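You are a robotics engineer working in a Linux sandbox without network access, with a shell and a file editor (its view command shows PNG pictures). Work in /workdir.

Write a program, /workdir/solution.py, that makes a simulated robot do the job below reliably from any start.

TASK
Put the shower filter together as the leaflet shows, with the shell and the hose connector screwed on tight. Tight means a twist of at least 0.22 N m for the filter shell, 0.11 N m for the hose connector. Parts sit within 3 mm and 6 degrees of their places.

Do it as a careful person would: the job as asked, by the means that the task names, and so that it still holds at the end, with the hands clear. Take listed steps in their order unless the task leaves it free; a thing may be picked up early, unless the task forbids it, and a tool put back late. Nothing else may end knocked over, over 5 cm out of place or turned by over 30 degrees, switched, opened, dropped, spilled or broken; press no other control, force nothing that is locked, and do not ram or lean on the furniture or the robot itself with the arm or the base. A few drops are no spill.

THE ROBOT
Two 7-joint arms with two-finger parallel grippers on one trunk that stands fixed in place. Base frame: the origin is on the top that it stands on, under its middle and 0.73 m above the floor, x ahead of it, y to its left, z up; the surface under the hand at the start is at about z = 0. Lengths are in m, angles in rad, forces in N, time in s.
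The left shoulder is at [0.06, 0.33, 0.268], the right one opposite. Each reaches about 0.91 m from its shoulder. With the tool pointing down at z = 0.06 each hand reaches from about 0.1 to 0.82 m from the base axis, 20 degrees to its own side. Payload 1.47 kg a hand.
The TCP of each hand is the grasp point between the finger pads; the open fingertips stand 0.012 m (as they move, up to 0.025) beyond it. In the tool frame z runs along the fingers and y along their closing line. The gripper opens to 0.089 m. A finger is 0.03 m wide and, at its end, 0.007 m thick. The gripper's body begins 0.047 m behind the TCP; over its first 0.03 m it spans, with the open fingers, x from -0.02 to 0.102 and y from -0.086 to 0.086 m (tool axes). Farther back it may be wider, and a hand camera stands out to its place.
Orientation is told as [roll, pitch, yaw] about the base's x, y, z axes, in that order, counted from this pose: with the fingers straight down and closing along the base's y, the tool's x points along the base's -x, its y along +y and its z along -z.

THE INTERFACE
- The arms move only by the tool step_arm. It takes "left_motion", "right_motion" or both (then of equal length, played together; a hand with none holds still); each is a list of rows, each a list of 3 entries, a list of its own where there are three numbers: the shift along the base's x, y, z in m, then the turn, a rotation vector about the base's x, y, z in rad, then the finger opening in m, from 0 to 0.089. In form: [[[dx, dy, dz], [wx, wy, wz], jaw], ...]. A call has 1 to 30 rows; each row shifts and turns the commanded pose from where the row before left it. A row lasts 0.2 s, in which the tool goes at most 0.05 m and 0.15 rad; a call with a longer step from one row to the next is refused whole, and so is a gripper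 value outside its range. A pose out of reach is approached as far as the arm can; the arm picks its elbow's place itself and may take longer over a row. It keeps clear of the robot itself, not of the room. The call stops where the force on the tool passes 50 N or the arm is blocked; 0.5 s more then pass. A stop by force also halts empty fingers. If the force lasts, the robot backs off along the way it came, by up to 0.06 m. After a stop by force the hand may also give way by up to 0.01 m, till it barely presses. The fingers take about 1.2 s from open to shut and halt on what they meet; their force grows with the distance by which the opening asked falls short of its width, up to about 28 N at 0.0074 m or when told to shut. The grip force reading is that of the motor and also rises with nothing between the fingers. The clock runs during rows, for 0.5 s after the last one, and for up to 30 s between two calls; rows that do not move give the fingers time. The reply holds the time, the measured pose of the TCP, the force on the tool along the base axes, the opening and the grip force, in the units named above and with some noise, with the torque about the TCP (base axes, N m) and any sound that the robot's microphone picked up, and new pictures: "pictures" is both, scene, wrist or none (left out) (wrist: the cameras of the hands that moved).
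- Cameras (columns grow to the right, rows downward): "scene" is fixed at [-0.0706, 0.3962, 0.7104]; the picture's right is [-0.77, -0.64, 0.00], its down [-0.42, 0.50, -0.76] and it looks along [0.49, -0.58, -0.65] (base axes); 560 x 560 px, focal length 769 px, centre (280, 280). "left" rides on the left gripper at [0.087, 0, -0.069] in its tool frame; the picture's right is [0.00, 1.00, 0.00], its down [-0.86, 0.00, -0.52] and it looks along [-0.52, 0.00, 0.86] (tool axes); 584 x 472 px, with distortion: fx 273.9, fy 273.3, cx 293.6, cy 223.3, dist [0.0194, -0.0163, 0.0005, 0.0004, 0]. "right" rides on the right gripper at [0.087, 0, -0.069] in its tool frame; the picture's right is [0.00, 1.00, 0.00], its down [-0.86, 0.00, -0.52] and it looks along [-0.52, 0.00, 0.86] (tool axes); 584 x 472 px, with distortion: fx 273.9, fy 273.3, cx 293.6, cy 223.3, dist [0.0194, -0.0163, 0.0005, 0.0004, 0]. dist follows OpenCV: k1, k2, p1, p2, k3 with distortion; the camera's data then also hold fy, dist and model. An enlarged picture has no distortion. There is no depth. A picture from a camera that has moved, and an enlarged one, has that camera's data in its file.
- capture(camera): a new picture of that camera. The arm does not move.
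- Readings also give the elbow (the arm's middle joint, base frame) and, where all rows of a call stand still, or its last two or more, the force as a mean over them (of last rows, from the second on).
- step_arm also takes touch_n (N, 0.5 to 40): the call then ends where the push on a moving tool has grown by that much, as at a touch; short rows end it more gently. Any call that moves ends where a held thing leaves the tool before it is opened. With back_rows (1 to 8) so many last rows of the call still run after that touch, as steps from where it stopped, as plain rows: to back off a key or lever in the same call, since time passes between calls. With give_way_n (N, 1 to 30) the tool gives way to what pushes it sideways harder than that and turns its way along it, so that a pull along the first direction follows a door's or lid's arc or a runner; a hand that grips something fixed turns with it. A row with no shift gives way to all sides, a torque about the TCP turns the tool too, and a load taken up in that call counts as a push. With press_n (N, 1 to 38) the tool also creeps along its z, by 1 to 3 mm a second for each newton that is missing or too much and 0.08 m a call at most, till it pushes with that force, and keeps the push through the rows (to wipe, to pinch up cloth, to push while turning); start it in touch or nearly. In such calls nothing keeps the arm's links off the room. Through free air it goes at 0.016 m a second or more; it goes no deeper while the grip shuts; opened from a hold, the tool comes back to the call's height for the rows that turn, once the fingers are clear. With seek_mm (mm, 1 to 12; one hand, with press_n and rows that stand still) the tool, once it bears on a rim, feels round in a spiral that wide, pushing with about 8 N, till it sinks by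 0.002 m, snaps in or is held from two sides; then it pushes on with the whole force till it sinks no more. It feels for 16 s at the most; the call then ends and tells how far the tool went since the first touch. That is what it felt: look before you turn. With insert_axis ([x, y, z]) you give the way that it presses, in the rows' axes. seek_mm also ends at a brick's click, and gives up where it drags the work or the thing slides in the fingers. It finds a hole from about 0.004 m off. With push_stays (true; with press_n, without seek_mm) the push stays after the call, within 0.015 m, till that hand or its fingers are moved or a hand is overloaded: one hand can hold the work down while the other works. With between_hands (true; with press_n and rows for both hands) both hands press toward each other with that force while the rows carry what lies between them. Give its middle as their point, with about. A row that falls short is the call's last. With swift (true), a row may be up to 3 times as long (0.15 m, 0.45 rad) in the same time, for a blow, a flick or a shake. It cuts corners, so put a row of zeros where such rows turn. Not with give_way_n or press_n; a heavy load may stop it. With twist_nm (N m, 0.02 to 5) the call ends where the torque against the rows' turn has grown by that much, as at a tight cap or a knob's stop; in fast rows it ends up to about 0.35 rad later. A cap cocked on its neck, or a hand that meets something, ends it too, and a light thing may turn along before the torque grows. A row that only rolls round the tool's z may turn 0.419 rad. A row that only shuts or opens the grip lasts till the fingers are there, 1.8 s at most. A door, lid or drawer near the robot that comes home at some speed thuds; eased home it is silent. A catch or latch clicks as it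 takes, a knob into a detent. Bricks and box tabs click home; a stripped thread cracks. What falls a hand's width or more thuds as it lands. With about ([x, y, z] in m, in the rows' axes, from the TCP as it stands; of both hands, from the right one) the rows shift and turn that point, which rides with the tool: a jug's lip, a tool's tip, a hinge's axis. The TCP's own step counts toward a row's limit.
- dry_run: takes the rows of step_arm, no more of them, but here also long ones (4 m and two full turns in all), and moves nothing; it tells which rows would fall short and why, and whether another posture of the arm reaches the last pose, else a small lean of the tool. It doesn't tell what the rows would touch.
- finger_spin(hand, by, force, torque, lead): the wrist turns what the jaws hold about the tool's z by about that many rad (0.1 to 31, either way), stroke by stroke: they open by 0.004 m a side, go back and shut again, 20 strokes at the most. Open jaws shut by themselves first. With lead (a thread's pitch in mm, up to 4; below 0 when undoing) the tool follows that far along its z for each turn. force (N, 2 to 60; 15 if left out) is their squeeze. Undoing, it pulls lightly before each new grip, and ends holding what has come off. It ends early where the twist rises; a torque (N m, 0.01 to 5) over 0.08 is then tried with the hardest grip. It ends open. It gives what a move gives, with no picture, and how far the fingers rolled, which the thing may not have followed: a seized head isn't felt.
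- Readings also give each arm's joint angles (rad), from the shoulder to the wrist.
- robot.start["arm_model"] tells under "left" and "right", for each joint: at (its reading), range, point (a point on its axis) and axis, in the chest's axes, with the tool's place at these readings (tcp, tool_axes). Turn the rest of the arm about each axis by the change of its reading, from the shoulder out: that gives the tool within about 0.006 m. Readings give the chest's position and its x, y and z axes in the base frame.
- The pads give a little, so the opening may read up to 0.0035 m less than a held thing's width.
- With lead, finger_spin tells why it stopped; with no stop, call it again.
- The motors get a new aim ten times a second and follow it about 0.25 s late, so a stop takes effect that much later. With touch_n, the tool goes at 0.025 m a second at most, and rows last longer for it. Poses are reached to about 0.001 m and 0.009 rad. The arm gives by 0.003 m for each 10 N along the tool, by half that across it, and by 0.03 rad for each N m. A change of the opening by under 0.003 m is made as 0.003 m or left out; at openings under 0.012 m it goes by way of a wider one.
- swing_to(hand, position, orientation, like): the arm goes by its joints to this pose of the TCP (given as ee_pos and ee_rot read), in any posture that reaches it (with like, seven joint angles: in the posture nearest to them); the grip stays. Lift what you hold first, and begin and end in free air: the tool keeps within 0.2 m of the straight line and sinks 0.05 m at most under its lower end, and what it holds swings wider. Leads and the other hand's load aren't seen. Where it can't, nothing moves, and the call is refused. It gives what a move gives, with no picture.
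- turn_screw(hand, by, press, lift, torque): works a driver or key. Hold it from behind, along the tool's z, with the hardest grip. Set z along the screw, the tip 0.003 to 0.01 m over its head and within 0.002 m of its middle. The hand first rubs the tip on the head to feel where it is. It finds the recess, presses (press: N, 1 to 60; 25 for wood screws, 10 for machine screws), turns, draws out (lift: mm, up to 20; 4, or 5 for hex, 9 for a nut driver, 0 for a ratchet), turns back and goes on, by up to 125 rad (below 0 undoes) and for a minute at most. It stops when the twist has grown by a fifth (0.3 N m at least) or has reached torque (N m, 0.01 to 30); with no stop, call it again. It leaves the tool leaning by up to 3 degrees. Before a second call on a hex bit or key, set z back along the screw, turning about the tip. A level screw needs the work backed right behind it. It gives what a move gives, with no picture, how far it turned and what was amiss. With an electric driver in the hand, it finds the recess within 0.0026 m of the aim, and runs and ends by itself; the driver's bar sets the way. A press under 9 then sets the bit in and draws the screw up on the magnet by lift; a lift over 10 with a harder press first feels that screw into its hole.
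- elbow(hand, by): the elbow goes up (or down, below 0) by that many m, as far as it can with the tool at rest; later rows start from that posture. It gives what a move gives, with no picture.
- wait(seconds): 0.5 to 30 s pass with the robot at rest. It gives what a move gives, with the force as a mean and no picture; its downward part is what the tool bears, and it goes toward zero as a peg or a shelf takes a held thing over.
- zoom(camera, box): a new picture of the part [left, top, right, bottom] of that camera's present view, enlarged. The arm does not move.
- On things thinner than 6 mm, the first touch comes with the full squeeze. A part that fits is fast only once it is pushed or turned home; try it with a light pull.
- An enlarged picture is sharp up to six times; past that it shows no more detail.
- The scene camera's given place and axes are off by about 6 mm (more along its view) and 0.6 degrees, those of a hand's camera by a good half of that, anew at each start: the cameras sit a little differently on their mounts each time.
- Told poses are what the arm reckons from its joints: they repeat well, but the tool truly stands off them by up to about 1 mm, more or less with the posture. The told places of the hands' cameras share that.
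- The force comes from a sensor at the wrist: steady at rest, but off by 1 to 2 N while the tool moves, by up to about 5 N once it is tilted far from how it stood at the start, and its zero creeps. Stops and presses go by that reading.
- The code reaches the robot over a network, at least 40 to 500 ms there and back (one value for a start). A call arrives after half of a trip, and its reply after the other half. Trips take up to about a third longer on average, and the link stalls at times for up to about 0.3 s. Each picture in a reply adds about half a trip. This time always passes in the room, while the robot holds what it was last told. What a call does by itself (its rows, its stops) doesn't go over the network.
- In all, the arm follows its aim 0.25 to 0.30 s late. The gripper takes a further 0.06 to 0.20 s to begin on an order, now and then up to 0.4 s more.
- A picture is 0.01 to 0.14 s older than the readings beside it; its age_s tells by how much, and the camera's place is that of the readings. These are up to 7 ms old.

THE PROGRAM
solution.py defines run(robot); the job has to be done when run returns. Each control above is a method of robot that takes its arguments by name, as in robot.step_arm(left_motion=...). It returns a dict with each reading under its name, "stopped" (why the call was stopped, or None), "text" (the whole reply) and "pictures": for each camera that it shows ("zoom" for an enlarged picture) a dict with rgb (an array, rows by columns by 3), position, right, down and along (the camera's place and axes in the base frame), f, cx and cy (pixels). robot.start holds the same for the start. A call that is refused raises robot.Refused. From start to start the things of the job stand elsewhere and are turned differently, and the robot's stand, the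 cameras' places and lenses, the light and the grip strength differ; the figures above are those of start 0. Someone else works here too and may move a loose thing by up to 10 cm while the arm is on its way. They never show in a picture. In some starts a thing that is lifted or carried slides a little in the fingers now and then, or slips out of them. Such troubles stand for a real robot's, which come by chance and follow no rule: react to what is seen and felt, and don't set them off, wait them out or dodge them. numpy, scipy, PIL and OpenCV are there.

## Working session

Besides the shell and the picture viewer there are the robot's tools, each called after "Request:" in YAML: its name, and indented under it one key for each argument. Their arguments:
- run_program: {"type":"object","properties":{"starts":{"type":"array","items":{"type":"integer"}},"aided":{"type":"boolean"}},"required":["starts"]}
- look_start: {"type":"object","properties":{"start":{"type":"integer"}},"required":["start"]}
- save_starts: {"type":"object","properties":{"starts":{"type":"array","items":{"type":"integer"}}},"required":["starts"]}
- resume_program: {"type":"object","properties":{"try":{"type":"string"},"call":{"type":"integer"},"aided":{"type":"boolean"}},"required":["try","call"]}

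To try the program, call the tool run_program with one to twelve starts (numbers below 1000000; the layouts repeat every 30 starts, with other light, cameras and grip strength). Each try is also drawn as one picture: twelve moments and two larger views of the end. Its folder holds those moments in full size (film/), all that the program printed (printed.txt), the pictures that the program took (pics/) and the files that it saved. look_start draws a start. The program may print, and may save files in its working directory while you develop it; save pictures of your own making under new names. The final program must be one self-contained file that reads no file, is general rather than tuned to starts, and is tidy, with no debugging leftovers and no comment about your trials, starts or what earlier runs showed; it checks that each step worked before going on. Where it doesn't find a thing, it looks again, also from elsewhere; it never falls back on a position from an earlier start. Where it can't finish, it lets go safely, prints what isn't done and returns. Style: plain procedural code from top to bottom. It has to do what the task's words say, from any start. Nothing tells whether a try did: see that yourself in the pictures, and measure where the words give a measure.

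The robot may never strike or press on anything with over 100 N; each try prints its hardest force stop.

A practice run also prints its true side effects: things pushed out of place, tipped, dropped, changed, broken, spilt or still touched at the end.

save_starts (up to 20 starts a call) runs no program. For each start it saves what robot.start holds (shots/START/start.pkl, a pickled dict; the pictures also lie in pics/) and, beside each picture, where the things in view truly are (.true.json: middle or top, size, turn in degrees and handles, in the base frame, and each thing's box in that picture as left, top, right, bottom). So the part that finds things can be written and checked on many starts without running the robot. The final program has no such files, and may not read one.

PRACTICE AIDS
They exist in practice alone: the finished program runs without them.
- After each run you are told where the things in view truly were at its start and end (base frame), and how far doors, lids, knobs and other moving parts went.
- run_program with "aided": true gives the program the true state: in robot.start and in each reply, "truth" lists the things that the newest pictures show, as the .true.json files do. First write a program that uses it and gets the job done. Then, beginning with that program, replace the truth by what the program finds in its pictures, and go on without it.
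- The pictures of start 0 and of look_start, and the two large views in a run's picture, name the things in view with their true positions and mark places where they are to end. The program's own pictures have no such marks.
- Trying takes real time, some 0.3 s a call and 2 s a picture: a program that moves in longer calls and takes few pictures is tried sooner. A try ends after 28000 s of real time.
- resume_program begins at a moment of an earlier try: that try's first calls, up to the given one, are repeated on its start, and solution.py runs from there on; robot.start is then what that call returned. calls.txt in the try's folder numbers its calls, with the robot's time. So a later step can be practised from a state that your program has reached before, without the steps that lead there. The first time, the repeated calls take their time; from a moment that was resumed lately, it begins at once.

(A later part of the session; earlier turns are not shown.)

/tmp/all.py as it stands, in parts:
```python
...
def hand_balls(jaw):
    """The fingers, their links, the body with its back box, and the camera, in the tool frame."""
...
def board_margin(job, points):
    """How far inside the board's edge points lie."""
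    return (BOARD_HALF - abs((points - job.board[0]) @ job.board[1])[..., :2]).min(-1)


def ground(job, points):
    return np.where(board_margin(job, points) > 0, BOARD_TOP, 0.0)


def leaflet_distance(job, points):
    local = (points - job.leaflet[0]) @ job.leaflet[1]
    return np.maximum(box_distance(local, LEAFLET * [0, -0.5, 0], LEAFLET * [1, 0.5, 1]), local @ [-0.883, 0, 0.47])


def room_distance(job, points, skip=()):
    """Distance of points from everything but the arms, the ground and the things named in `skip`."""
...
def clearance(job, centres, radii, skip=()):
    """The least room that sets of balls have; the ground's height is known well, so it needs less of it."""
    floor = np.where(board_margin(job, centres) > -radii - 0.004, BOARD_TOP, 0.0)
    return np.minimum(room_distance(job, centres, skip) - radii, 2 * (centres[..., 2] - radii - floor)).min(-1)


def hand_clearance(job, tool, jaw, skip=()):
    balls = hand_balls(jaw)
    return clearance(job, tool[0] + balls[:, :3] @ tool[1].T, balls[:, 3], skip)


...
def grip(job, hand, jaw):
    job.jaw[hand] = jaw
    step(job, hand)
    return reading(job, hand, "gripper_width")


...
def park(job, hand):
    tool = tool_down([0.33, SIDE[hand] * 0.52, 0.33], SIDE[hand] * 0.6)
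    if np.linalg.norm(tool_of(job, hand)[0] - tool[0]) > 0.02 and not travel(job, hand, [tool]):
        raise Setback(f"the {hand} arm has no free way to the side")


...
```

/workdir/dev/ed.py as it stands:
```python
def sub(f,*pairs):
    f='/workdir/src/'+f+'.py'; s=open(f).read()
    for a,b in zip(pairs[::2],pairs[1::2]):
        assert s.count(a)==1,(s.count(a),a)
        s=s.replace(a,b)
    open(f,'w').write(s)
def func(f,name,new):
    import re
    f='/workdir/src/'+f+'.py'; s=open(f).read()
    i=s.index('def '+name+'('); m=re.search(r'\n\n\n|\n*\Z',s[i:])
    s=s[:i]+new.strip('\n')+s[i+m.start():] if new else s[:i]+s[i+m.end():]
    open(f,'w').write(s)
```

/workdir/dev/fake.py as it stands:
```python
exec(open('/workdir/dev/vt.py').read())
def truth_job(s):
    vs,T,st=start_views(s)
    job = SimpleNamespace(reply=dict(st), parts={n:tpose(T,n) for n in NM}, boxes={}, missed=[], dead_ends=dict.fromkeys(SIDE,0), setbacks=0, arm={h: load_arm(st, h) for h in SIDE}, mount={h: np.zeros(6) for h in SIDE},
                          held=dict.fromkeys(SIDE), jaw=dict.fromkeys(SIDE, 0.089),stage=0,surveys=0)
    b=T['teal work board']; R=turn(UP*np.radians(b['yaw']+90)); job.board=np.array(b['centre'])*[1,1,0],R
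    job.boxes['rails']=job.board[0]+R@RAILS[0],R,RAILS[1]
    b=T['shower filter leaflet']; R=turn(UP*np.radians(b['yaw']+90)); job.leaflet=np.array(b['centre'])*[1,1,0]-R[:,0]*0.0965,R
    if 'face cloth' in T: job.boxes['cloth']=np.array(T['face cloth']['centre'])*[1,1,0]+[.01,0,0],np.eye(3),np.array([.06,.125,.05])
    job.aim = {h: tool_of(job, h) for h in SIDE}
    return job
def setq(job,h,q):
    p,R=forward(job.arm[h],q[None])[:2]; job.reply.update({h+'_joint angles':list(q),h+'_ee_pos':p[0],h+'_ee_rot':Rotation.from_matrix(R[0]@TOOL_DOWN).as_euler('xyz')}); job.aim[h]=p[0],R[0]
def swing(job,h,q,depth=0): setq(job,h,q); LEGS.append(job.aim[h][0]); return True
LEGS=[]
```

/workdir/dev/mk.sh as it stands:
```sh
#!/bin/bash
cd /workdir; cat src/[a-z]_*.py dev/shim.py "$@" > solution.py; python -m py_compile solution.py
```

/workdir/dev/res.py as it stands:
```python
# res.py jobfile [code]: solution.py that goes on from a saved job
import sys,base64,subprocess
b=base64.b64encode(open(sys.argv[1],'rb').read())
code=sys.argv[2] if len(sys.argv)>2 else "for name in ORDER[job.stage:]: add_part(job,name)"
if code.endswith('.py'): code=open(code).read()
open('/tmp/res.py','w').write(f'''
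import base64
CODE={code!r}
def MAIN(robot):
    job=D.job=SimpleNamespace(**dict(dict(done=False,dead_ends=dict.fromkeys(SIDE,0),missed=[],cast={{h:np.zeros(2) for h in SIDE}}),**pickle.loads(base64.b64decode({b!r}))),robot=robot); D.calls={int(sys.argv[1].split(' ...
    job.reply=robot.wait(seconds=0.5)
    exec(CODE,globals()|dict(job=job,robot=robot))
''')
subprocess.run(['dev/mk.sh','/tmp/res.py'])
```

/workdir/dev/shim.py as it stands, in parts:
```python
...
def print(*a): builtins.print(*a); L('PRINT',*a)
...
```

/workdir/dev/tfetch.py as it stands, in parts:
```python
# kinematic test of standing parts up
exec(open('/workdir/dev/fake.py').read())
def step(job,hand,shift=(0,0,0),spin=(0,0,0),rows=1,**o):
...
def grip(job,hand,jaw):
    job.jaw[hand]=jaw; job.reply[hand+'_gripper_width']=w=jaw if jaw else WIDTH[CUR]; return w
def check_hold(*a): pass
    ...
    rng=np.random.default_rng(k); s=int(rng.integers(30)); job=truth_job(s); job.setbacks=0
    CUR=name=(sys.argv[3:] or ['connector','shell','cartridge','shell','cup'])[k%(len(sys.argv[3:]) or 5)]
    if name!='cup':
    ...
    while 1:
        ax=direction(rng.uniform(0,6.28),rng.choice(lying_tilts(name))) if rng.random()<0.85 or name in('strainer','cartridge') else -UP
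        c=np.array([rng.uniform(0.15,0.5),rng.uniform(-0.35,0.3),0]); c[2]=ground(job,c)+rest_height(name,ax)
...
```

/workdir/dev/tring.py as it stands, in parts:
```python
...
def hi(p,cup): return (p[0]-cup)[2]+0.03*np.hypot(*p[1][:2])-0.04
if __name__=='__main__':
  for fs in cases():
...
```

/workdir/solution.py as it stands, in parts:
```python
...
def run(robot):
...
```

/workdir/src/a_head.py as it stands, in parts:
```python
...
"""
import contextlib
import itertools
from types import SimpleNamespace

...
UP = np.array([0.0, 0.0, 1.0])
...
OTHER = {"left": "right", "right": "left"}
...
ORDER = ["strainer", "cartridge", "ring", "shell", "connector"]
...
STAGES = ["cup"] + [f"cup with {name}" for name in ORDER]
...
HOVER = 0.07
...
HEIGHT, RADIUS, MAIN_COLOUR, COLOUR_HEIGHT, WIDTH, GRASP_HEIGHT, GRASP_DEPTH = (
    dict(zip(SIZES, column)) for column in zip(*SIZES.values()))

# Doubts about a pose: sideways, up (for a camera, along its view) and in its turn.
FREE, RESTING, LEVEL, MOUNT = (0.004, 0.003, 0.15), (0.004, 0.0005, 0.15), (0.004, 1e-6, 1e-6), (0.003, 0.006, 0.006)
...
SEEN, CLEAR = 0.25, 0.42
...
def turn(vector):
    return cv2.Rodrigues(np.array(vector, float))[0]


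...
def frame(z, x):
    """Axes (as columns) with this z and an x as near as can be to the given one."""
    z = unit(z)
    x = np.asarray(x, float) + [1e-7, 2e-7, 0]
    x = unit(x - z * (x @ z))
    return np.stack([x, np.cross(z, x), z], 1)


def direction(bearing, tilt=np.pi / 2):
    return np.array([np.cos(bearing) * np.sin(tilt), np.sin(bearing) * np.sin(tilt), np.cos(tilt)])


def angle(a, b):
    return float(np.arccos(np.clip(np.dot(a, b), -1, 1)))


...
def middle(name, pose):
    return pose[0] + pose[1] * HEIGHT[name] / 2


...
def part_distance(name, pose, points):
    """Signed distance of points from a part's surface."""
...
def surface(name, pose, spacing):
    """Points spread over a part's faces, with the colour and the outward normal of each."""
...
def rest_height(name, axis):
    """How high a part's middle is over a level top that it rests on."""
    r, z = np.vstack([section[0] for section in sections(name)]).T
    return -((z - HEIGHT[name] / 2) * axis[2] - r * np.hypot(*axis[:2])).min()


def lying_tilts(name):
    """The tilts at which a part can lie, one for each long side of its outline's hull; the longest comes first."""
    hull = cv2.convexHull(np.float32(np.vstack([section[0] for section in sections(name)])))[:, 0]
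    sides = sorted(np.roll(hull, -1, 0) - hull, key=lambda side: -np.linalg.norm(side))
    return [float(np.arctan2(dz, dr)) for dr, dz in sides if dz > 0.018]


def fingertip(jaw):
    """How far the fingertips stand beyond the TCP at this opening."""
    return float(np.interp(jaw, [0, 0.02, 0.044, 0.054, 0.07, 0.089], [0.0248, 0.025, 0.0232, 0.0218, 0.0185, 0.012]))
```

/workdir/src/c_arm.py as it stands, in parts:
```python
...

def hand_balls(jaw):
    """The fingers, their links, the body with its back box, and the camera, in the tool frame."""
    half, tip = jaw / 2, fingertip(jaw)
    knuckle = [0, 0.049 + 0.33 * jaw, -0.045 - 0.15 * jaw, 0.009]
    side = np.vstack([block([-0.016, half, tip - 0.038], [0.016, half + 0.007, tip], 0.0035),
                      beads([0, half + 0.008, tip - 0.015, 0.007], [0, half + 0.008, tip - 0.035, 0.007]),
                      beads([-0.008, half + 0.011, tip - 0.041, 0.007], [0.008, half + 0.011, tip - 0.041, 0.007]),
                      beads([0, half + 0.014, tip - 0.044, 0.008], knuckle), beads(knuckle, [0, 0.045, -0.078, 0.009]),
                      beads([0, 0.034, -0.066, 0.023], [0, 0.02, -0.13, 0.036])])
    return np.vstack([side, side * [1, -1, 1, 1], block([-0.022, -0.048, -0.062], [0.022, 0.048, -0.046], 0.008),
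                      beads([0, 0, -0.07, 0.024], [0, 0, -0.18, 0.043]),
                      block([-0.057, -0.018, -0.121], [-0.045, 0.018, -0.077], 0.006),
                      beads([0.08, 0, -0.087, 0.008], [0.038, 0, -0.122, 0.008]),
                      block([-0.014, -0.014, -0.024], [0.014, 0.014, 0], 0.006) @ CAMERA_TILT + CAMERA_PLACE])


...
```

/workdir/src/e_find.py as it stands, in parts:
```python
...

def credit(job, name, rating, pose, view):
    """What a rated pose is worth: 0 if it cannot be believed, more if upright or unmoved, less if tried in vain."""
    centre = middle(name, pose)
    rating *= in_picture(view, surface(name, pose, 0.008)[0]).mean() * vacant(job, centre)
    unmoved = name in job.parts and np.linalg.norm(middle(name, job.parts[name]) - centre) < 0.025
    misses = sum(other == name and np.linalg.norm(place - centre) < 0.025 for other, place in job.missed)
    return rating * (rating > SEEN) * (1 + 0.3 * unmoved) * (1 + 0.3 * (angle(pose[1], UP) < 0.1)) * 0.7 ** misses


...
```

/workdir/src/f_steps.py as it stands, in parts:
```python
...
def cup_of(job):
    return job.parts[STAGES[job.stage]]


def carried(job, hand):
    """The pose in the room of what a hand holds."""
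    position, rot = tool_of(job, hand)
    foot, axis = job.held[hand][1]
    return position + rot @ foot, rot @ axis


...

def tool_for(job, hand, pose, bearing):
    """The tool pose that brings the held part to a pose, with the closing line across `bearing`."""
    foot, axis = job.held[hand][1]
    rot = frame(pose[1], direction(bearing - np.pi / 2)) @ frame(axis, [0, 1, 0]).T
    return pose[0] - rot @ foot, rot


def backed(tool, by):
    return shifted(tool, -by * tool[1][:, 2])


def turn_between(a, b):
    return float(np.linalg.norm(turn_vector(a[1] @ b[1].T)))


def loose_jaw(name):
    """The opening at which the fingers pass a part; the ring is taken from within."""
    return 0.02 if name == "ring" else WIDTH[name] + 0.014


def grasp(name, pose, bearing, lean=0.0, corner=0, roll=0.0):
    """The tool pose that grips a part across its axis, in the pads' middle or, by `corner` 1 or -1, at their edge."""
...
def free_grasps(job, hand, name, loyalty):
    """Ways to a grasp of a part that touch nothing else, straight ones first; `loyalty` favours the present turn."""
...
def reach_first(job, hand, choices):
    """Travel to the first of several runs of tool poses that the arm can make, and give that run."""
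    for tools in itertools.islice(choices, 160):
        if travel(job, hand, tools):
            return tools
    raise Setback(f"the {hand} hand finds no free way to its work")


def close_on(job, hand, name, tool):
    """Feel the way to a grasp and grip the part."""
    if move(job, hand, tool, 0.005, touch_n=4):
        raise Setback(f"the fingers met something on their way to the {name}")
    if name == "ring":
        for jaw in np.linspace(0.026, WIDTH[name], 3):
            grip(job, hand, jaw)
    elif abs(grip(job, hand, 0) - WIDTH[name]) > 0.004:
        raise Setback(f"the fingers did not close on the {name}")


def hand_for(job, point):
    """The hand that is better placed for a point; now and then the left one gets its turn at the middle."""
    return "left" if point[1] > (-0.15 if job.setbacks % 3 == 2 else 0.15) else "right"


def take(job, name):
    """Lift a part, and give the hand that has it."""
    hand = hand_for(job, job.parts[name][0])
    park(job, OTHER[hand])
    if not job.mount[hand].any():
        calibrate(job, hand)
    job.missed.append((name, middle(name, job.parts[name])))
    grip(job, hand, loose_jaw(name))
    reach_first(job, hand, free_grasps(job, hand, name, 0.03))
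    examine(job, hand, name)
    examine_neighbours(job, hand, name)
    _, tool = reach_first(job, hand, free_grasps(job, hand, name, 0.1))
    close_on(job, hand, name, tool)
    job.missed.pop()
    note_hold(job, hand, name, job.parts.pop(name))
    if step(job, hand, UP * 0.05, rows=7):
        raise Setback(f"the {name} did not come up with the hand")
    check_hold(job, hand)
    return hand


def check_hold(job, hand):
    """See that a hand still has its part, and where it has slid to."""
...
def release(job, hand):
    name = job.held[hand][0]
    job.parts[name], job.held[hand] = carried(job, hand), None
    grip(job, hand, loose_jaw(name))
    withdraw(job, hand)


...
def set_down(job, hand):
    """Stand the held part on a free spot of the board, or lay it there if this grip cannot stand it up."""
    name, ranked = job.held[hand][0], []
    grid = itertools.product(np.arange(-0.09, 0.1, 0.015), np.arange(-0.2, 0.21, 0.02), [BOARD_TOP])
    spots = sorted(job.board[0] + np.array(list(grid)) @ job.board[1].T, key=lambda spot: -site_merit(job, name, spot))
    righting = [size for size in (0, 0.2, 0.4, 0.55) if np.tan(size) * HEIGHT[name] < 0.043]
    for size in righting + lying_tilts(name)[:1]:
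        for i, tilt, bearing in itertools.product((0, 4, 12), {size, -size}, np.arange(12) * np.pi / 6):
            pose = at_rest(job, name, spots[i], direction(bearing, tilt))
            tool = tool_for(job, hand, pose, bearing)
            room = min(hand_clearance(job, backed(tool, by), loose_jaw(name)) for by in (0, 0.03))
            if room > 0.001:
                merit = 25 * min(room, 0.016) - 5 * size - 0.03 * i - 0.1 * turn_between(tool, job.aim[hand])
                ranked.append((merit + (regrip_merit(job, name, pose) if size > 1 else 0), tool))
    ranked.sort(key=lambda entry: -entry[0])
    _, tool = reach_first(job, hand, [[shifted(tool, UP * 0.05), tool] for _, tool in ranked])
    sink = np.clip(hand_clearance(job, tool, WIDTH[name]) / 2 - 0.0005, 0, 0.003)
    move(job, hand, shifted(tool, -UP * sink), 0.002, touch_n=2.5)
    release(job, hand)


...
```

View /tmp/c235.png

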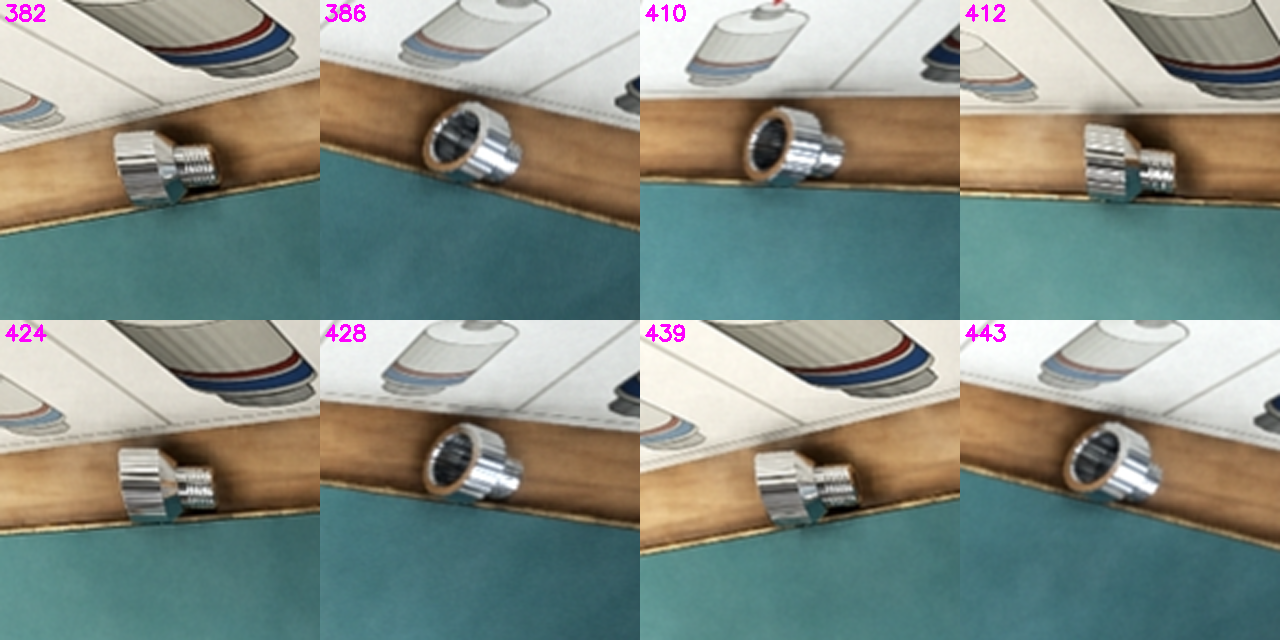

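```bash
cd /workdir && cat dev/vt.py | head -30; cat dev/tfetch.py; cat > dev/tgap.py <<'E'
exec(open('/workdir/dev/fake.py').read())
import collections,time
C=collections.Counter()
def gap_job(k):
    rng=np.random.default_rng(k); s=int(rng.integers(30)); job=truth_job(s); job.setbacks=0
    name=['connector','shell','cartridge','strainer','cup'][k%5]
    if name!='cup':
        job.stage=ORDER.index(name)
        for n in ['cup']+ORDER[:job.stage]: del job.parts[n]
        job.parts[STAGES[job.stage]]=np.array([0.285,0.0,0.01]),UP
        for n in ORDER[job.stage+1:]:
            if np.linalg.norm(job.parts[n][0]-cup_of(job)[0])<0.08: del job.parts[n]
    L,R=job.leaflet
    while 1:
        ax=R@direction(rng.choice([-1,1])*np.pi/2+rng.normal()*0.2,rng.choice(lying_tilts(name)))
        c=L+R@[-rng.uniform(0.0,0.05),rng.uniform(-0.19,0.19),0]; c[2]=rest_height(name,ax)
        P=surface(name,(-ax*HEIGHT[name]/2,ax),0.003)[0]
        def hgt(c):
            Q=P+c*[1,1,0]; loc=(Q-L)@R
            return max((ground(job,Q)-Q[:,2]).max(),(loc[:,0]*0.883/0.47-loc[:,2]).max())
        for _ in range(60):
            c=min([c,c+R[:,0]*0.001,c-R[:,0]*0.001],key=lambda c:round(hgt(c),5))
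        c[2]=hgt(c)
        if c[2]<rest_height(name,ax)+0.009 and room_distance(job,P+c,[name]).min()>-0.003: break
        if rng.random()<0.02: return None
    job.parts[name]=c-ax*HEIGHT[name]/2,ax
    w=-board_margin(job,L+R[:,1]*((c-L)@R[:,1]))
    return job,name,w
if __name__=='__main__':
  for k in range(int(sys.argv[1]),int(sys.argv[2])):
    g=gap_job(k)
    if not g: continue
    job,name,w=g
    hand=hand_for(job,job.parts[name][0]); park(job,OTHER[hand]); job.reply[hand+'_gripper_width']=loose_jaw(name)
    t=time.time()
    try: tool=reach_first(job,hand,free_grasps(job,hand,name,0.03))[1]; r='ok' if abs(tool[1][:,1]@job.parts[name][1])<0.5 else 'end'
    except Setback: r='none' if not any(free_grasps(job,hand,name,0)) else 'noreach'
    if r!='ok': print(k,name,'gap %.0f'%(w*1000),r,'%.0fs'%(time.time()-t),flush=True)
    C[name,r]+=1
  print(sorted(C.items()))
E
(timeout 550 python dev/tgap.py 0 60 > /tmp/g1.txt & timeout 550 python dev/tgap.py 60 120 > /tmp/g2.txt; wait); cat /tmp/g1.txt /tmp/g2.txt
```

```text
import pickle,glob,sys,time
for f in sorted(glob.glob('/workdir/src/[a-z]_*.py')): exec(compile(open(f).read(),f,'exec'))
np.set_printoptions(precision=2,suppress=True,linewidth=170)
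NM={'cup':'filter cup','strainer':'strainer','cartridge':'pleated cartridge','ring':'sealing ring','shell':'filter shell','connector':'hose connector'}
def tdict(t):
    if not t: return {}
    return {x['name']:x for x in (t if isinstance(t,list) else t['things'])}
def draw(view,bodies,others={}):
    im=(np.exp(view['log'])-20).clip(0,255).astype(np.uint8)[...,::-1].copy()
    for n,p in bodies.items():
        for u in seen_edges(n,p,view,{**others,**bodies},0.002)[1]: cv2.circle(im,(int(u[0]*16),int(u[1]*16)),14,(255,0,255),-1,cv2.LINE_AA,4)
    return im
def mont(ims,cols,sc,out='/tmp/a.png'):
    ims=[cv2.resize(i,(int(584*sc),int(474*sc)),interpolation=cv2.INTER_AREA) for i in ims]
    while len(ims)%cols: ims.append(ims[0]*0)
    cv2.imwrite(out,np.vstack([np.hstack(ims[i:i+cols]) for i in range(0,len(ims),cols)]))
import json
def start_views(s):
    st=pickle.load(open(f'/workdir/shots/{s}/start.pkl','rb')); T={}; out=[]
    for c in ('scene','left','right'): T.update(tdict(json.load(open(f'/workdir/shots/{s}/pics/000_{c}.true.json'))))
    for h in ('left','right'):
        job=SimpleNamespace(reply=st); out.append(make_view(st['pictures'][h],tool_of(job,h),0.089,np.zeros(6),np.zeros(2)))
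    return out,T,st
def tpose(T,n): return np.array(T[NM[n]]['centre'])-UP*HEIGHT[n]/2,UP
def loadv(f):
    d={'cast':np.zeros(2),**pickle.load(open(f,'rb'))}; d['log']=np.log(cv2.imdecode(d['png'],1)[...,::-1].astype(np.float32)+20); return d
def loadjob(f):
    job=SimpleNamespace(**{'missed':[],'dead_ends':dict.fromkeys(SIDE,0),'cast':{h:np.zeros(2) for h in SIDE},**pickle.load(open(f,'rb'))}); return job
# kinematic test of standing parts up
exec(open('/workdir/dev/fake.py').read())
def step(job,hand,shift=(0,0,0),spin=(0,0,0),rows=1,**o):
    tool=job.aim[hand][0]+shift,turn(spin)@job.aim[hand][1]
    q,miss=solve(job.arm[hand],joints_of(job,hand)[None],tool,12); setq(job,hand,q[0])
def grip(job,hand,jaw):
    job.jaw[hand]=jaw; job.reply[hand+'_gripper_width']=w=jaw if jaw else WIDTH[CUR]; return w
def check_hold(*a): pass
def examine_neighbours(*a): pass
def calibrate(*a): pass
def examine(job,hand,name):
    p=job.parts[name]; t=angle(p[1],UP); c=middle(name,p)
    ax=UP if t<0.62 else -UP if t>2.8 else direction(np.arctan2(p[1][1],p[1][0]),min(lying_tilts(name),key=lambda x:abs(x-t)))
    c[2]=ground(job,c)+rest_height(name,ax); job.parts[name]=c-ax*HEIGHT[name]/2,ax
_sd=set_down
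def set_down(job,hand):
    n=job.held[hand][0]; l=angle(job.held[hand][1][1],-UP)*np.sign(job.held[hand][1][1][0]); _sd(job,hand); p=job.parts[n]
    H.append('%s%.2f>%.2f@%d'%(hand[0],l,angle(p[1],UP),np.degrees(np.arctan2(p[1][1],p[1][0]))))
for k in range(int(sys.argv[1]),int(sys.argv[2])):
    rng=np.random.default_rng(k); s=int(rng.integers(30)); job=truth_job(s); job.setbacks=0
    CUR=name=(sys.argv[3:] or ['connector','shell','cartridge','shell','cup'])[k%(len(sys.argv[3:]) or 5)]
    if name!='cup':
        job.stage=ORDER.index(name)
        for n in ['cup']+ORDER[:job.stage]: del job.parts[n]
        job.parts[STAGES[job.stage]]=np.array([0.285,0.0,0.01]),UP
        for n in ORDER[job.stage+1:]:
            if np.linalg.norm(job.parts[n][0]-cup_of(job)[0])<0.08: del job.parts[n]
    while 1:
        ax=direction(rng.uniform(0,6.28),rng.choice(lying_tilts(name))) if rng.random()<0.85 or name in('strainer','cartridge') else -UP
        c=np.array([rng.uniform(0.15,0.5),rng.uniform(-0.35,0.3),0]); c[2]=ground(job,c)+rest_height(name,ax)
        if room_distance(job,surface(name,(c-ax*HEIGHT[name]/2,ax),0.005)[0],[name]).min()>0 and abs(board_margin(job,c))>0.025: break
    job.parts[name]=c-ax*HEIGHT[name]/2,ax; H=[]; t=time.time(); res='FAIL'
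    for job.setbacks in (0,2):
        try:
            let_go(job); set_cup(job) if name=='cup' else fetch(job,name); res='ok'; break
        except Setback as e: H.append(str(e)[4:30])
    print(k,s,name,(c*1000).round(),'ax%d/%.1f'%(np.degrees(np.arctan2(ax[1],ax[0])),angle(ax,UP)),res,*H,'%.0fs'%(time.time()-t),flush=True)
0 connector gap 39 none 2s
2 cartridge gap 36 none 2s
4 cup gap 50 none 3s
10 connector gap 37 none 2s
12 cartridge gap 40 none 2s
15 connector gap 57 none 2s
18 strainer gap 31 none 3s
20 connector gap 25 none 2s
22 cartridge gap 37 none 3s
23 strainer gap 50 none 3s
25 connector gap 48 none 2s
27 cartridge gap 68 none 3s
30 connector gap 44 none 2s
32 cartridge gap 28 none 2s
33 strainer gap 30 none 3s
35 connector gap 31 none 2s
37 cartridge gap 37 none 2s
38 strainer gap 41 none 2s
39 cup gap 38 none 2s
43 strainer gap 48 none 3s
47 cartridge gap 56 none 3s
52 cartridge gap 23 none 3s
53 strainer gap 36 none 2s
55 connector gap 24 none 2s
58 strainer gap 48 none 3s
[(('cartridge', 'none'), 8), (('cartridge', 'ok'), 3), (('connector', 'none'), 8), (('connector', 'ok'), 4), (('cup', 'none'), 2), (('cup', 'ok'), 10), (('shell', 'ok'), 12), (('strainer', 'none'), 7), (('strainer', 'ok'), 5)]
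60 connector gap 35 none 2s
62 cartridge gap 42 none 2s
63 strainer gap 42 none 3s
68 strainer gap 49 none 3s
70 connector gap 33 none 2s
72 cartridge gap 24 none 3s
73 strainer gap 30 none 2s
77 cartridge gap 45 none 3s
78 strainer gap 56 none 3s
80 connector gap 49 none 2s
83 strainer gap 24 none 3s
85 connector gap 46 none 2s
87 cartridge gap 32 none 2s
88 strainer gap 48 none 3s
90 connector gap 41 none 2s
92 cartridge gap 42 none 2s
93 strainer gap 24 none 3s
95 connector gap 42 none 2s
97 cartridge gap 40 none 2s
98 strainer gap 36 none 3s
100 connector gap 37 none 2s
103 strainer gap 53 none 3s
105 connector gap 53 none 2s
108 strainer gap 67 none 3s
109 cup gap 60 none 3s
110 connector gap 27 none 2s
113 strainer gap 53 none 2s
114 cup gap 40 none 3s
118 strainer gap 44 none 3s
[(('cartridge', 'none'), 6), (('cartridge', 'ok'), 6), (('connector', 'none'), 9), (('connector', 'ok'), 1), (('cup', 'none'), 2), (('cup', 'ok'), 9), (('shell', 'ok'), 12), (('strainer', 'none'), 12)]
```

```bash
cd /workdir && cp -r src /tmp/src_059 && cat dev/ed.py && python - <<'E'
exec(open('/workdir/dev/ed.py').read())
sub('a_head','import contextlib\n','import contextlib\nimport functools\n')
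sub('a_head','''# Doubts about a pose''','''# A lying part can also be pinched by its ends: the length between the pads, and how far over the axis they meet it.
ENDS = {"cup": (0.056, 0.014), "strainer": (0.008, 0.016), "cartridge": (0.057, 0.01), "connector": (0.035, 0.0035)}

# Doubts about a pose''')
sub('c_arm','def hand_balls(jaw):','@functools.cache\ndef hand_balls(jaw):')
sub('e_find','''def credit(job''','''def misses(job, name, pose):
    """How often the robot has set out to take a part from this place without getting it."""
    return sum(other == name and np.linalg.norm(place - middle(name, pose)) < 0.025 for other, place in job.missed)


def credit(job''')
sub('e_find','''    misses = sum(other == name and np.linalg.norm(place - centre) < 0.025 for other, place in job.missed)
    return rating * (rating > SEEN) * (1 + 0.3 * unmoved) * (1 + 0.3 * (angle(pose[1], UP) < 0.1)) * 0.7 ** misses
''','''    upright = angle(pose[1], UP) < 0.1
    return rating * (rating > SEEN) * (1 + 0.3 * unmoved) * (1 + 0.3 * upright) * 0.7 ** misses(job, name, pose)
''')
func('f_steps','tool_for','''def endwise(axis):
    """Whether a part that has this axis in the tool frame is between the fingers with its ends."""
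    return abs(axis[1]) > 0.8


def tool_for(job, hand, pose, bearing):
    """The tool pose that brings the held part to a pose, with the closing line across `bearing` unless endwise."""
    foot, axis = job.held[hand][1]
    rot = frame(pose[1], direction(bearing - np.pi / 2)) @ frame(axis, [1, 0, 0] if endwise(axis) else [0, 1, 0]).T
    return pose[0] - rot @ foot, rot
''')
func('f_steps','loose_jaw','''def tight_jaw(name, axis=UP):
    return ENDS[name][0] if name in ENDS and endwise(axis) else WIDTH[name]


def loose_jaw(name, axis=UP):
    """The opening at which the fingers pass a part; the ring is taken from within."""
    return 0.02 if name == "ring" else tight_jaw(name, axis) + 0.014
''')
func('f_steps','free_grasps','''def end_grasp(name, pose, side, lean):
    """The tool pose that pinches a lying part by its ends, with the camera on its `side` 1 or -1."""
    length, over = ENDS[name]
    rot = frame(-UP, side * np.cross(pose[1], UP)) @ turn([0, lean, 0])
    point = pose[0] + frame(pose[1], UP) @ [over, 0, length / 2]
    return point - rot[:, 2] * (fingertip(length) - 0.006), rot


def free_grasps(job, hand, name, loyalty):
    """Ways to a grasp of a part that touch nothing else, straight ones first; `loyalty` favours the present turn."""
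    def rank(tool, cost):
        balls = hand_balls(loose_jaw(name, pose[1] @ tool[1]))
        centres = np.array([backed(tool, by)[0] + balls[:, :3] @ tool[1].T for by in np.linspace(0, HOVER, 6)])
        room = min(clearance(job, centres, balls[:, 3], [name]).min(), 0.016)
        if room > 0.001 and (part_distance(name, pose, centres) - balls[:, 3]).min() > 0:
            ranked.append((25 * room - cost - loyalty * turn_between(tool, job.aim[hand]), [backed(tool, HOVER), tool]))

    pose, ranked = job.parts[name], []
    lying = abs(pose[1][2]) < 0.7
    if name in ENDS and abs(pose[1][2]) < 0.55:
        for side, lean in itertools.product((1, -1), (0, 0.2, -0.2, 0.4, -0.4)):
            rank(end_grasp(name, pose, side, lean), 2.6 + 2 * abs(lean) - 0.3 * misses(job, name, pose))
    bearings = np.arctan2(pose[1][1], pose[1][0]) + np.arange(0, 2 * np.pi, np.pi if lying else np.pi / 12)
    rolls = np.arange(-3, 4) * 0.2 if lying else [0.0]
    sizes = [0.0] if name == "ring" else np.arange(0, 2.5, 0.15)
    for size in sizes:
        for bearing, lean, corner, roll in itertools.product(bearings, {size, -size}, (0, 1, -1), rolls):
            cost = size + 0.3 * abs(corner) + 2 * abs(roll) + 0.35 * (lean > 0) - 0.3 * (lean == 0)
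            if lean or not corner:
                rank(grasp(name, pose, bearing, lean, corner, roll), cost)
        ranked.sort(key=lambda entry: entry[0])
        while ranked and (ranked[-1][0] > 0.2 - size or size == sizes[-1]):
            yield ranked.pop()[1]
''')
sub('f_steps','def close_on(job, hand, name, tool):','def close_on(job, hand, name, tool, axis=UP):')
sub('f_steps','abs(grip(job, hand, 0) - WIDTH[name]) > 0.004','abs(grip(job, hand, 0) - tight_jaw(name, axis)) > 0.004')
sub('f_steps','''    close_on(job, hand, name, tool)
    job.missed.pop()''','''    axis = job.parts[name][1] @ tool[1]
    if endwise(axis):
        grip(job, hand, loose_jaw(name, axis))
    close_on(job, hand, name, tool, axis)
    job.missed.pop()''')
sub('f_steps','''    check_hold(job, hand)
    return hand''','''    if not endwise(axis):
        check_hold(job, hand)
    return hand''')
sub('f_steps','''    name = job.held[hand][0]
    job.parts[name], job.held[hand] = carried(job, hand), None
    grip(job, hand, loose_jaw(name))''','''    name, (_, axis) = job.held[hand]
    job.parts[name], job.held[hand] = carried(job, hand), None
    grip(job, hand, loose_jaw(name, axis))''')
sub('f_steps','''    name, ranked = job.held[hand][0], []
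''','''    (name, (_, axis)), ranked = job.held[hand], []
''')
sub('f_steps','''backed(tool, by), loose_jaw(name)) for by in (0, 0.03))''','''backed(tool, by), loose_jaw(name, axis)) for by in (0, 0.03))''')
sub('f_steps','''hand_clearance(job, tool, WIDTH[name]) / 2''','''hand_clearance(job, tool, tight_jaw(name, axis)) / 2''')
E
awk 'length>120{print FILENAME": "FNR}' src/*.py
(timeout 550 python dev/tgap.py 0 60 > /tmp/g1.txt & timeout 550 python dev/tgap.py 60 120 > /tmp/g2.txt; wait); cat /tmp/g1.txt /tmp/g2.txt | grep -v " end "
```

```text
def sub(f,*pairs):
    f='/workdir/src/'+f+'.py'; s=open(f).read()
    for a,b in zip(pairs[::2],pairs[1::2]):
        assert s.count(a)==1,(s.count(a),a)
        s=s.replace(a,b)
    open(f,'w').write(s)
def func(f,name,new):
    import re
    f='/workdir/src/'+f+'.py'; s=open(f).read()
    i=s.index('def '+name+'('); m=re.search(r'\n\n\n|\n*\Z',s[i:])
    s=s[:i]+new.strip('\n')+s[i+m.start():] if new else s[:i]+s[i+m.end():]
    open(f,'w').write(s)
0 connector gap 39 none 2s
20 connector gap 25 none 2s
30 connector gap 44 none 2s
35 connector gap 31 none 2s
55 connector gap 24 none 2s
[(('cartridge', 'end'), 8), (('cartridge', 'ok'), 3), (('connector', 'end'), 4), (('connector', 'none'), 5), (('connector', 'ok'), 3), (('cup', 'end'), 4), (('cup', 'ok'), 8), (('shell', 'ok'), 12), (('strainer', 'end'), 8), (('strainer', 'ok'), 4)]
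60 connector gap 35 none 2s
70 connector gap 33 none 2s
80 connector gap 49 none 2s
105 connector gap 53 none 2s
110 connector gap 27 none 2s
[(('cartridge', 'end'), 6), (('cartridge', 'ok'), 6), (('connector', 'end'), 4), (('connector', 'none'), 5), (('connector', 'ok'), 1), (('cup', 'end'), 7), (('cup', 'ok'), 4), (('shell', 'ok'), 12), (('strainer', 'end'), 12)]
```

```bash
cd /workdir && cat > /tmp/t.py <<'E'
__name__='x'
exec(open('/workdir/dev/tgap.py').read())
print(lying_tilts('connector'),lying_tilts('cup'),lying_tilts('strainer'))
for k in (0,10,20,30,35,55,60,70,80,105,110):
    job,name,w=gap_job(k); pose=job.parts[name]
    out=[]
    for side,lean in ((1,0),(1,0.2),(1,-0.2)):
        tool=end_grasp(name,pose,side,lean); balls=hand_balls(0.049); c=tool[0]+balls[:,:3]@tool[1].T; f=c[:,2]<0.05
        out.append('%5.1f %5.1f %5.1f|'%((c[:,2]-balls[:,3]).min()*1000,(leaflet_distance(job,c)-balls[:,3])[f].min()*1000,(part_distance(name,pose,c)-balls[:,3]).min()*1000))
    print(k,'gap %.0f z %.1f yaw %.0f'%(w*1000,middle(name,pose)[2]*1000,np.degrees(np.arcsin(pose[1]@job.leaflet[1][:,0]))),*out)
E
python /tmp/t.py
```

```text
[1.8739731311798096] [1.180936574935913, 1.5707963705062866] [1.9573267698287964]
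0 gap 39 z 12.7 yaw 1  11.4  -0.2   5.4|   8.9   1.0   4.6|   8.9  -1.0   4.6|
10 gap 37 z 12.7 yaw -8  11.4   4.0   5.4|   9.0   3.2   4.6|   9.0   5.2   4.6|
20 gap 25 z 12.7 yaw 13  11.4  -6.2   5.4|   9.0  -6.9   4.6|   9.0  -5.0   4.6|
30 gap 44 z 12.7 yaw 8  11.4  -3.6   5.4|   8.9  -4.3   4.6|   8.9  -2.4   4.6|
35 gap 31 z 12.7 yaw 5  11.4  -1.6   5.4|   8.9  -2.3   4.6|   8.9  -0.4   4.6|
55 gap 24 z 18.2 yaw 32  16.9  -9.6   5.4|  14.4  -8.4   4.6|  14.4 -10.4   4.6|
60 gap 35 z 12.7 yaw -4  11.4  -0.6   5.4|   9.0  -1.1   4.6|   9.0   0.6   4.6|
70 gap 33 z 12.7 yaw -11  11.4   2.1   5.4|   9.0   1.4   4.6|   9.0   3.3   4.6|
80 gap 49 z 12.7 yaw 4  11.4  -1.8   5.4|   9.0  -0.6   4.6|   9.0  -2.5   4.6|
105 gap 53 z 12.7 yaw -14  11.4  -2.6   5.4|   9.0  -1.4   4.6|   9.0  -3.4   4.6|
110 gap 27 z 12.7 yaw 6  11.4   0.4   5.4|   8.9   1.6   4.6|   8.9  -0.3   4.6|
```

```bash
cd /workdir && python - <<'E'
exec(open('/workdir/dev/ed.py').read())
func('f_steps','end_grasp','''def end_grasp(name, pose, side, lean, corner):
    """The tool pose that pinches a lying part by its ends, with the camera on its `side` 1 or -1."""
    length, over = ENDS[name]
    rot = frame(-UP, side * np.cross(pose[1], UP)) @ turn([0, lean, 0])
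    point = pose[0] + frame(pose[1], UP) @ [over, 0, length / 2]
    return point - rot @ [0.009 * corner, 0, fingertip(length) - 0.006], rot
''')
sub('f_steps','''        for side, lean in itertools.product((1, -1), (0, 0.2, -0.2, 0.4, -0.4)):
            rank(end_grasp(name, pose, side, lean), 2.6 + 2 * abs(lean) - 0.3 * misses(job, name, pose))
''','''        for side, lean, corner in itertools.product((1, -1), (0, 0.2, -0.2, 0.4, -0.4), (0, 0.5, -0.5, 1, -1)):
            cost = 2.6 + 2 * abs(lean) + 0.1 * abs(corner) - 0.3 * misses(job, name, pose)
            rank(end_grasp(name, pose, side, lean, corner), cost)
''')
E
(timeout 550 python dev/tgap.py 0 60 > /tmp/g1.txt & timeout 550 python dev/tgap.py 60 120 > /tmp/g2.txt; wait); cat /tmp/g1.txt /tmp/g2.txt | grep -v " end "; sed -n '255,300p' runs/059_start235/calls.txt | awk '{printf "%s:%s:%s ", $1,$2,$4}'; cat dev/tip.py
```

```text
20 connector gap 25 none 2s
55 connector gap 24 none 2s
[(('cartridge', 'end'), 8), (('cartridge', 'ok'), 3), (('connector', 'end'), 7), (('connector', 'none'), 2), (('connector', 'ok'), 3), (('cup', 'end'), 4), (('cup', 'ok'), 8), (('shell', 'ok'), 12), (('strainer', 'end'), 8), (('strainer', 'ok'), 4)]
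[(('cartridge', 'end'), 6), (('cartridge', 'ok'), 6), (('connector', 'end'), 9), (('connector', 'ok'), 1), (('cup', 'end'), 7), (('cup', 'ok'), 4), (('shell', 'ok'), 12), (('strainer', 'end'), 12)]
255:535.5:swing_to 256:535.6:zoom 257:536.0:zoom 258:537.5:swing_to 259:541.0:step_arm 260:542.5:step_arm 261:544.5:step_arm 262:544.6:zoom 263:547.2:swing_to 264:548.1:step_arm 265:548.9:step_arm 266:550.2:step_arm 267:551.1:step_arm 268:553.5:swing_to 269:556.2:swing_to 270:558.0:step_arm 271:558.2:zoom 272:558.4:zoom 273:560.1:step_arm 274:560.2:zoom 275:560.5:zoom 276:593.1:swing_to 277:594.8:step_arm 278:597.0:step_arm 279:597.9:step_arm 280:599.5:step_arm 281:600.4:step_arm 282:601.4:swing_to 283:603.2:swing_to 284:605.7:step_arm 285:605.8:zoom 286:606.0:zoom 287:607.0:step_arm 288:607.1:zoom 289:607.3:zoom 290:639.9:swing_to 291:641.6:step_arm 292:643.6:step_arm 293:644.5:step_arm 294:646.2:step_arm 295:647.0:step_arm 296:648.2:swing_to 297:650.9:swing_to 298:652.3:step_arm 299:652.5:zoom 300:652.7:zoom # practice state: each part is first laid on its side somewhere, to exercise the pick-up of lying parts
_add_part=add_part; TIPPED=set()
def tip(job,name):
    if name in TIPPED: return
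    rng=np.random.default_rng(int(abs(job.board[0][0])*1e6)+len(TIPPED)); hand=take(job,name); TIPPED.add(name)
    def ways():
        for _ in range(3000):
            spot=np.array([rng.uniform(0.18,0.45),rng.uniform(-0.3,0.25),0]); spot[2]=ground(job,spot)
            b=rng.uniform(0,6.3); axis=direction(b,0 if name=='ring' else rng.choice([-1.15,1.15]))
            pose=spot+UP*(rest_height(name,axis)+0.012)-axis*HEIGHT[name]/2,axis; tool=tool_for(job,hand,pose,b)
            if room_distance(job,surface(name,pose,0.01)[0]).min()>0.015 and hand_clearance(job,tool,loose_jaw(name))>0.008: yield [shifted(tool,UP*0.05),tool]
    _,tool=reach_first(job,hand,ways()); move(job,hand,tool,0.005,touch_n=3); release(job,hand)
    L('STATE tipped',name); survey(job)
def add_part(job,name):
    tip(job,'cup'); tip(job,name); _add_part(job,name)
MOST_SETBACKS=30
def print(*a): L('PRINT',*a); (builtins.print(*a) if 'Trying' not in a[0] else None)
```

Request:
save_starts:
  starts: [235]

```text
shots/235: start.pkl, pics/000_scene.true.json, pics/000_right.true.json, pics/000_left.true.json
```

```bash
cd /workdir && cat > dev/res0.py <<'E'
# res0.py start stage: solution.py that goes on with a fresh job at this stage
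import sys,pickle,subprocess
st=pickle.load(open(f'/workdir/shots/{sys.argv[1]}/start.pkl','rb'))
keep={k:st[k] for k in('arm_model','chest position','chest axes')}
open('/tmp/res.py','w').write(f'''
_nj=new_job
def new_job(robot):
    robot.start={{**robot.start,**{keep!r}}}
    job=_nj(robot); job.stage={sys.argv[2]}; return job
''')
subprocess.run(['dev/mk.sh','/tmp/res.py'])
E
python dev/res0.py 235 4
```

```text
(no output)
```

Request:
resume_program:
  try: "059_start235"
  call: 267
  aided: true

```text
start 235: the program ran to its end; ended at 922 s after 185 calls; force stops 0; side effects: none; picture: runs/061_start235/film.png
truly, at the start (base frame, m): filter cup middle [0.252, -0.088, 0.038], turned -179.0 degrees; strainer middle [0.181, -0.006, 0.035], turned 65.0 degrees; pleated cartridge middle [0.387, 0.118, 0.039], turned -146.0 degrees; sealing ring middle [0.209, -0.166, 0.02], turned -92.0 degrees; filter shell middle [0.333, -0.255, 0.045], turned 35.0 degrees; hose connector middle [0.376, -0.049, 0.028], turned 127.0 degrees; shower filter leaflet middle [0.54, -0.002, 0.133], turned -90.0 degrees; teal work board middle [0.269, -0.043, 0.009], turned -92.0 degrees
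truly, at the end (base frame, m): filter cup middle [0.255, -0.09, 0.038], turned -115.0 degrees; pleated cartridge middle [0.253, -0.09, 0.071], turned -84.0 degrees; sealing ring middle [0.255, -0.089, 0.053], turned -25.0 degrees; filter shell middle [0.255, -0.09, 0.09], turned 49.0 degrees; hose connector middle [0.255, -0.09, 0.13], turned 147.0 degrees; face cloth middle [0.412, 0.493, 0.018], its own corners [[0.47, 0.495, 0.003], [0.446, 0.391, 0.018], [0.392, 0.371, 0.029], [0.469, 0.609, 0.003]], 29% lying open
The connector is tightened with 0.27 N m.
The filter is put together.
```

```bash
cd /workdir && W=170 dev/lg 061_start235 20 95 | grep -v "travel\|\.swing" | head -90
```

```text
 21 608 SEE cup with shell 0.81 1 [261.5 -90.2 10.0] tilt 0.0 err[4.5 -3.2 0.0] t0
 23 611 SEE cup with shell 0.85 1 [261.0 -84.3 10.0] tilt 0.0 err[4.0 2.7 0.0] t0
 25 613 SEE cup with shell 0.81 1 [260.5 -83.0 10.0] tilt 0.0 err[3.5 4.0 0.0] t0
 25 613 MOUNT [-3.5 -2.3 0.8 1.4 -4.6 1.8]
 25 613 add_part connector
 25 613 take connector
 29 622 SEE connector 0.45 1 [427.1 21.5 18.0] tilt 105.6 err[-0.4 -1.0 0.3] t109
 32 627 SEE connector 0.47 2 [426.9 21.8 19.2] tilt 108.7 err[-0.3 -0.5 0.5] t109
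 35 635 .step_ r touch=4 [423.3 3.9 35.1] [-0.20] F[-0.2 0.1 0.6] M[-0.03 -0.01 -0.01] w49.1 g0 conn[424 6 13] y5 t109 cup[257 -87 38] y84 t0
 36 636 .step_ r [423.3 4.1 35.1] [-0.20] F[-0.3 0.2 1.3] M[0.03 -0.02 0.00] w36.8 g28 conn[423 4 13] y4 t109 cup[257 -87 38] y84 t0
 37 638 .step_ r [423.7 3.7 84.9] [-0.20] F[0.2 -0.4 -0.2] M[0.04 0.04 -0.01] w36.8 g28 conn[424 4 63] y3 t108 cup[257 -87 38] y84 t0
 37 638 set_down right
 39 646 .step_ r touch=2.5 [320.0 48.9 45.6] [-0.02 0.00 0.52] F[0.0 -0.1 1.1] M[0.00 0.03 -0.02] w36.8 g28 conn[320 49 24] y43 t106 cup[257 -87 38] y84 t0 row 27: TOUCH
 42 649 SEE connector 0.43 1 [312.1 61.8 27.8] tilt 104.7 err[-0.1 -1.2 0.4] t109
 45 653 SEE connector 0.40 2 [311.9 61.9 28.0] tilt 105.8 err[-0.2 -1.0 0.3] t109
 45 653 take connector
 52 662 SEE connector 0.42 1 [311.4 60.9 30.1] tilt 111.6 err[-0.1 -1.0 0.7] t109
 52 662 SEE connector 0.43 1 [311.5 60.9 30.3] tilt 111.6 err[-0.0 -1.0 0.8] t109
 54 668 .step_ r touch=4 [319.8 45.2 45.0] [-0.00 1.05 -1.03] F[-0.4 -0.5 0.2] M[0.02 -0.03 -0.09] w44.0 g0 conn[320 48 23] y45 t109 cup[257 -87 38] y84 t0
 55 669 .step_ r [320.3 44.8 45.1] [-0.00 1.05 -1.03] F[-0.6 -0.6 0.3] M[0.02 -0.01 -0.08] w29.5 g28 conn[320 47 23] y45 t109 cup[257 -87 38] y84 t0
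 56 671 .step_ r [320.6 45.0 94.0] [-0.00 1.05 -1.03] F[-0.2 -0.1 -0.8] M[0.04 0.02 -0.04] w29.5 g28 conn[320 47 72] y45 t109 cup[257 -87 38] y84 t0
 57 671 HELD connector 0.59 [311.6 60.3 77.0] tilt 105.8 err[0.3 -2.1 0.3] t109 d[-2.1 -0.6 0.6] was [311.8 61.1 79.2] tilt 111.6 err[0.3 -0.8 0.7] t109
 57 671 set_down right
 61 683 .step_ r touch=2.5 [292.1 29.3 40.6] [0.00 -0.24 -1.05] F[0.0 0.3 1.2] M[-0.02 0.04 -0.01] w29.3 g27 conn[303 11 32] y-7 t34 cup[257 -87 38] y84 t0 row 27: TOUCH
 64 686 SEE connector 0.65 1 [298.7 24.0 10.0] tilt 0.0 err[-0.3 0.0 -0.5] t0
 64 686 take connector
 67 688 SEE connector 0.56 1 [299.0 23.9 10.0] tilt 0.0 err[0.0 -0.1 -0.5] t0
 68 688 SEE cup with shell 0.78 1 [257.0 -88.0 10.0] tilt 0.0 err[0.0 -1.0 0.0] t0
 70 694 .step_ r touch=4 [299.1 24.4 36.7] [-1.04] F[-0.3 -0.1 0.3] M[0.00 -0.03 0.00] w43.5 g0 conn[299 24 28] y-13 t0 cup[257 -87 38] y84 t0
 71 695 .step_ r [299.1 24.5 37.0] [-1.04] F[-0.2 -0.2 0.7] M[0.02 -0.01 -0.01] w29.5 g28 conn[300 25 28] y-13 t0 cup[257 -87 38] y84 t0
 72 697 .step_ r [298.7 23.6 87.4] [-1.04] F[0.0 -0.5 0.3] M[0.07 0.01 -0.01] w29.5 g28 conn[299 24 78] y-13 t0 cup[257 -87 38] y84 t0
 73 697 HELD connector 0.55 [298.9 23.6 61.3] tilt 1.1 err[-0.3 -0.1 0.8] t0 d[0.4 0.5 -0.9] was [298.6 23.0 60.4] tilt 0.0 err[-0.4 -1.0 -0.1] t0
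 73 697 put_on right connector
 76 701 HELD connector 0.56 [282.6 -131.5 146.0] tilt 1.0 err[-0.6 -0.3 1.5] t0 d[0.3 0.5 -1.1] was [282.3 -132.1 144.9] tilt 0.1 err[-0.7 -1.1 0.4] t0
 77 701 SEE cup with shell 0.84 1 [257.0 -86.8 10.0] tilt 0.0 err[-0.0 0.2 -0.0] t0
 78 704 .step_ r [256.7 -86.7 171.5] [-1.05] F[-0.1 -0.1 0.0] M[0.01 0.00 -0.01] w29.5 g28 conn[257 -87 162] y-13 t0 cup[257 -87 38] y84 t0
 79 708 .step_ r touch=2.5 [257.0 -86.5 144.6] [-1.05] F[-0.2 -0.4 0.6] M[0.01 0.01 -0.01] w29.5 g28 conn[257 -86 135] y-13 t0 cup[257 -86 38] y84 t0 row 16: TOUCH
 80 715 .step_ r press=5 twist=0.08 [257.2 -87.3 143.6] [-0.01 -0.01 1.03] F[1.2 0.0 5.2] M[0.02 0.02 0.02] w29.5 g28 conn[258 -87 134] y106 t1 cup[258 -87 38] y79 t1
 82 718 run_down connector
 84 725 SEE connector 0.54 1 [258.6 -86.3 115.7] tilt 0.0 err[-0.4 0.7 -0.8] t0
 87 729 SEE connector 0.54 2 [258.4 -86.8 117.4] tilt 1.1 err[-0.8 -0.1 0.9] t0
 90 735 .step_ r touch=4 [258.2 -86.9 145.3] [1.03] F[0.3 0.1 0.7] M[-0.02 0.05 -0.01] w43.5 g0 conn[259 -87 134] y106 t0 cup[259 -87 38] y79 t0
 91 736 .step_ r [258.2 -86.9 145.1] [1.03] F[0.3 0.0 0.9] M[-0.01 0.02 -0.01] w29.5 g28 conn[259 -87 134] y106 t0 cup[259 -87 38] y79 t0
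 92 743 .step_ r press=4 twist=0.09 [258.3 -86.2 143.6] [3.11] F[-1.2 -0.9 6.0] M[-0.04 0.04 0.00] w29.5 g28 conn[259 -86 133] y-135 t0 cup[258 -86 38] y76 t0
 95 752 .step_ r touch=4 [258.7 -87.4 142.0] [1.04] F[0.0 0.1 0.3] M[-0.02 0.01 -0.01] w43.5 g0 conn[258 -86 133] y-135 t0 cup[258 -86 38] y76 t0
```

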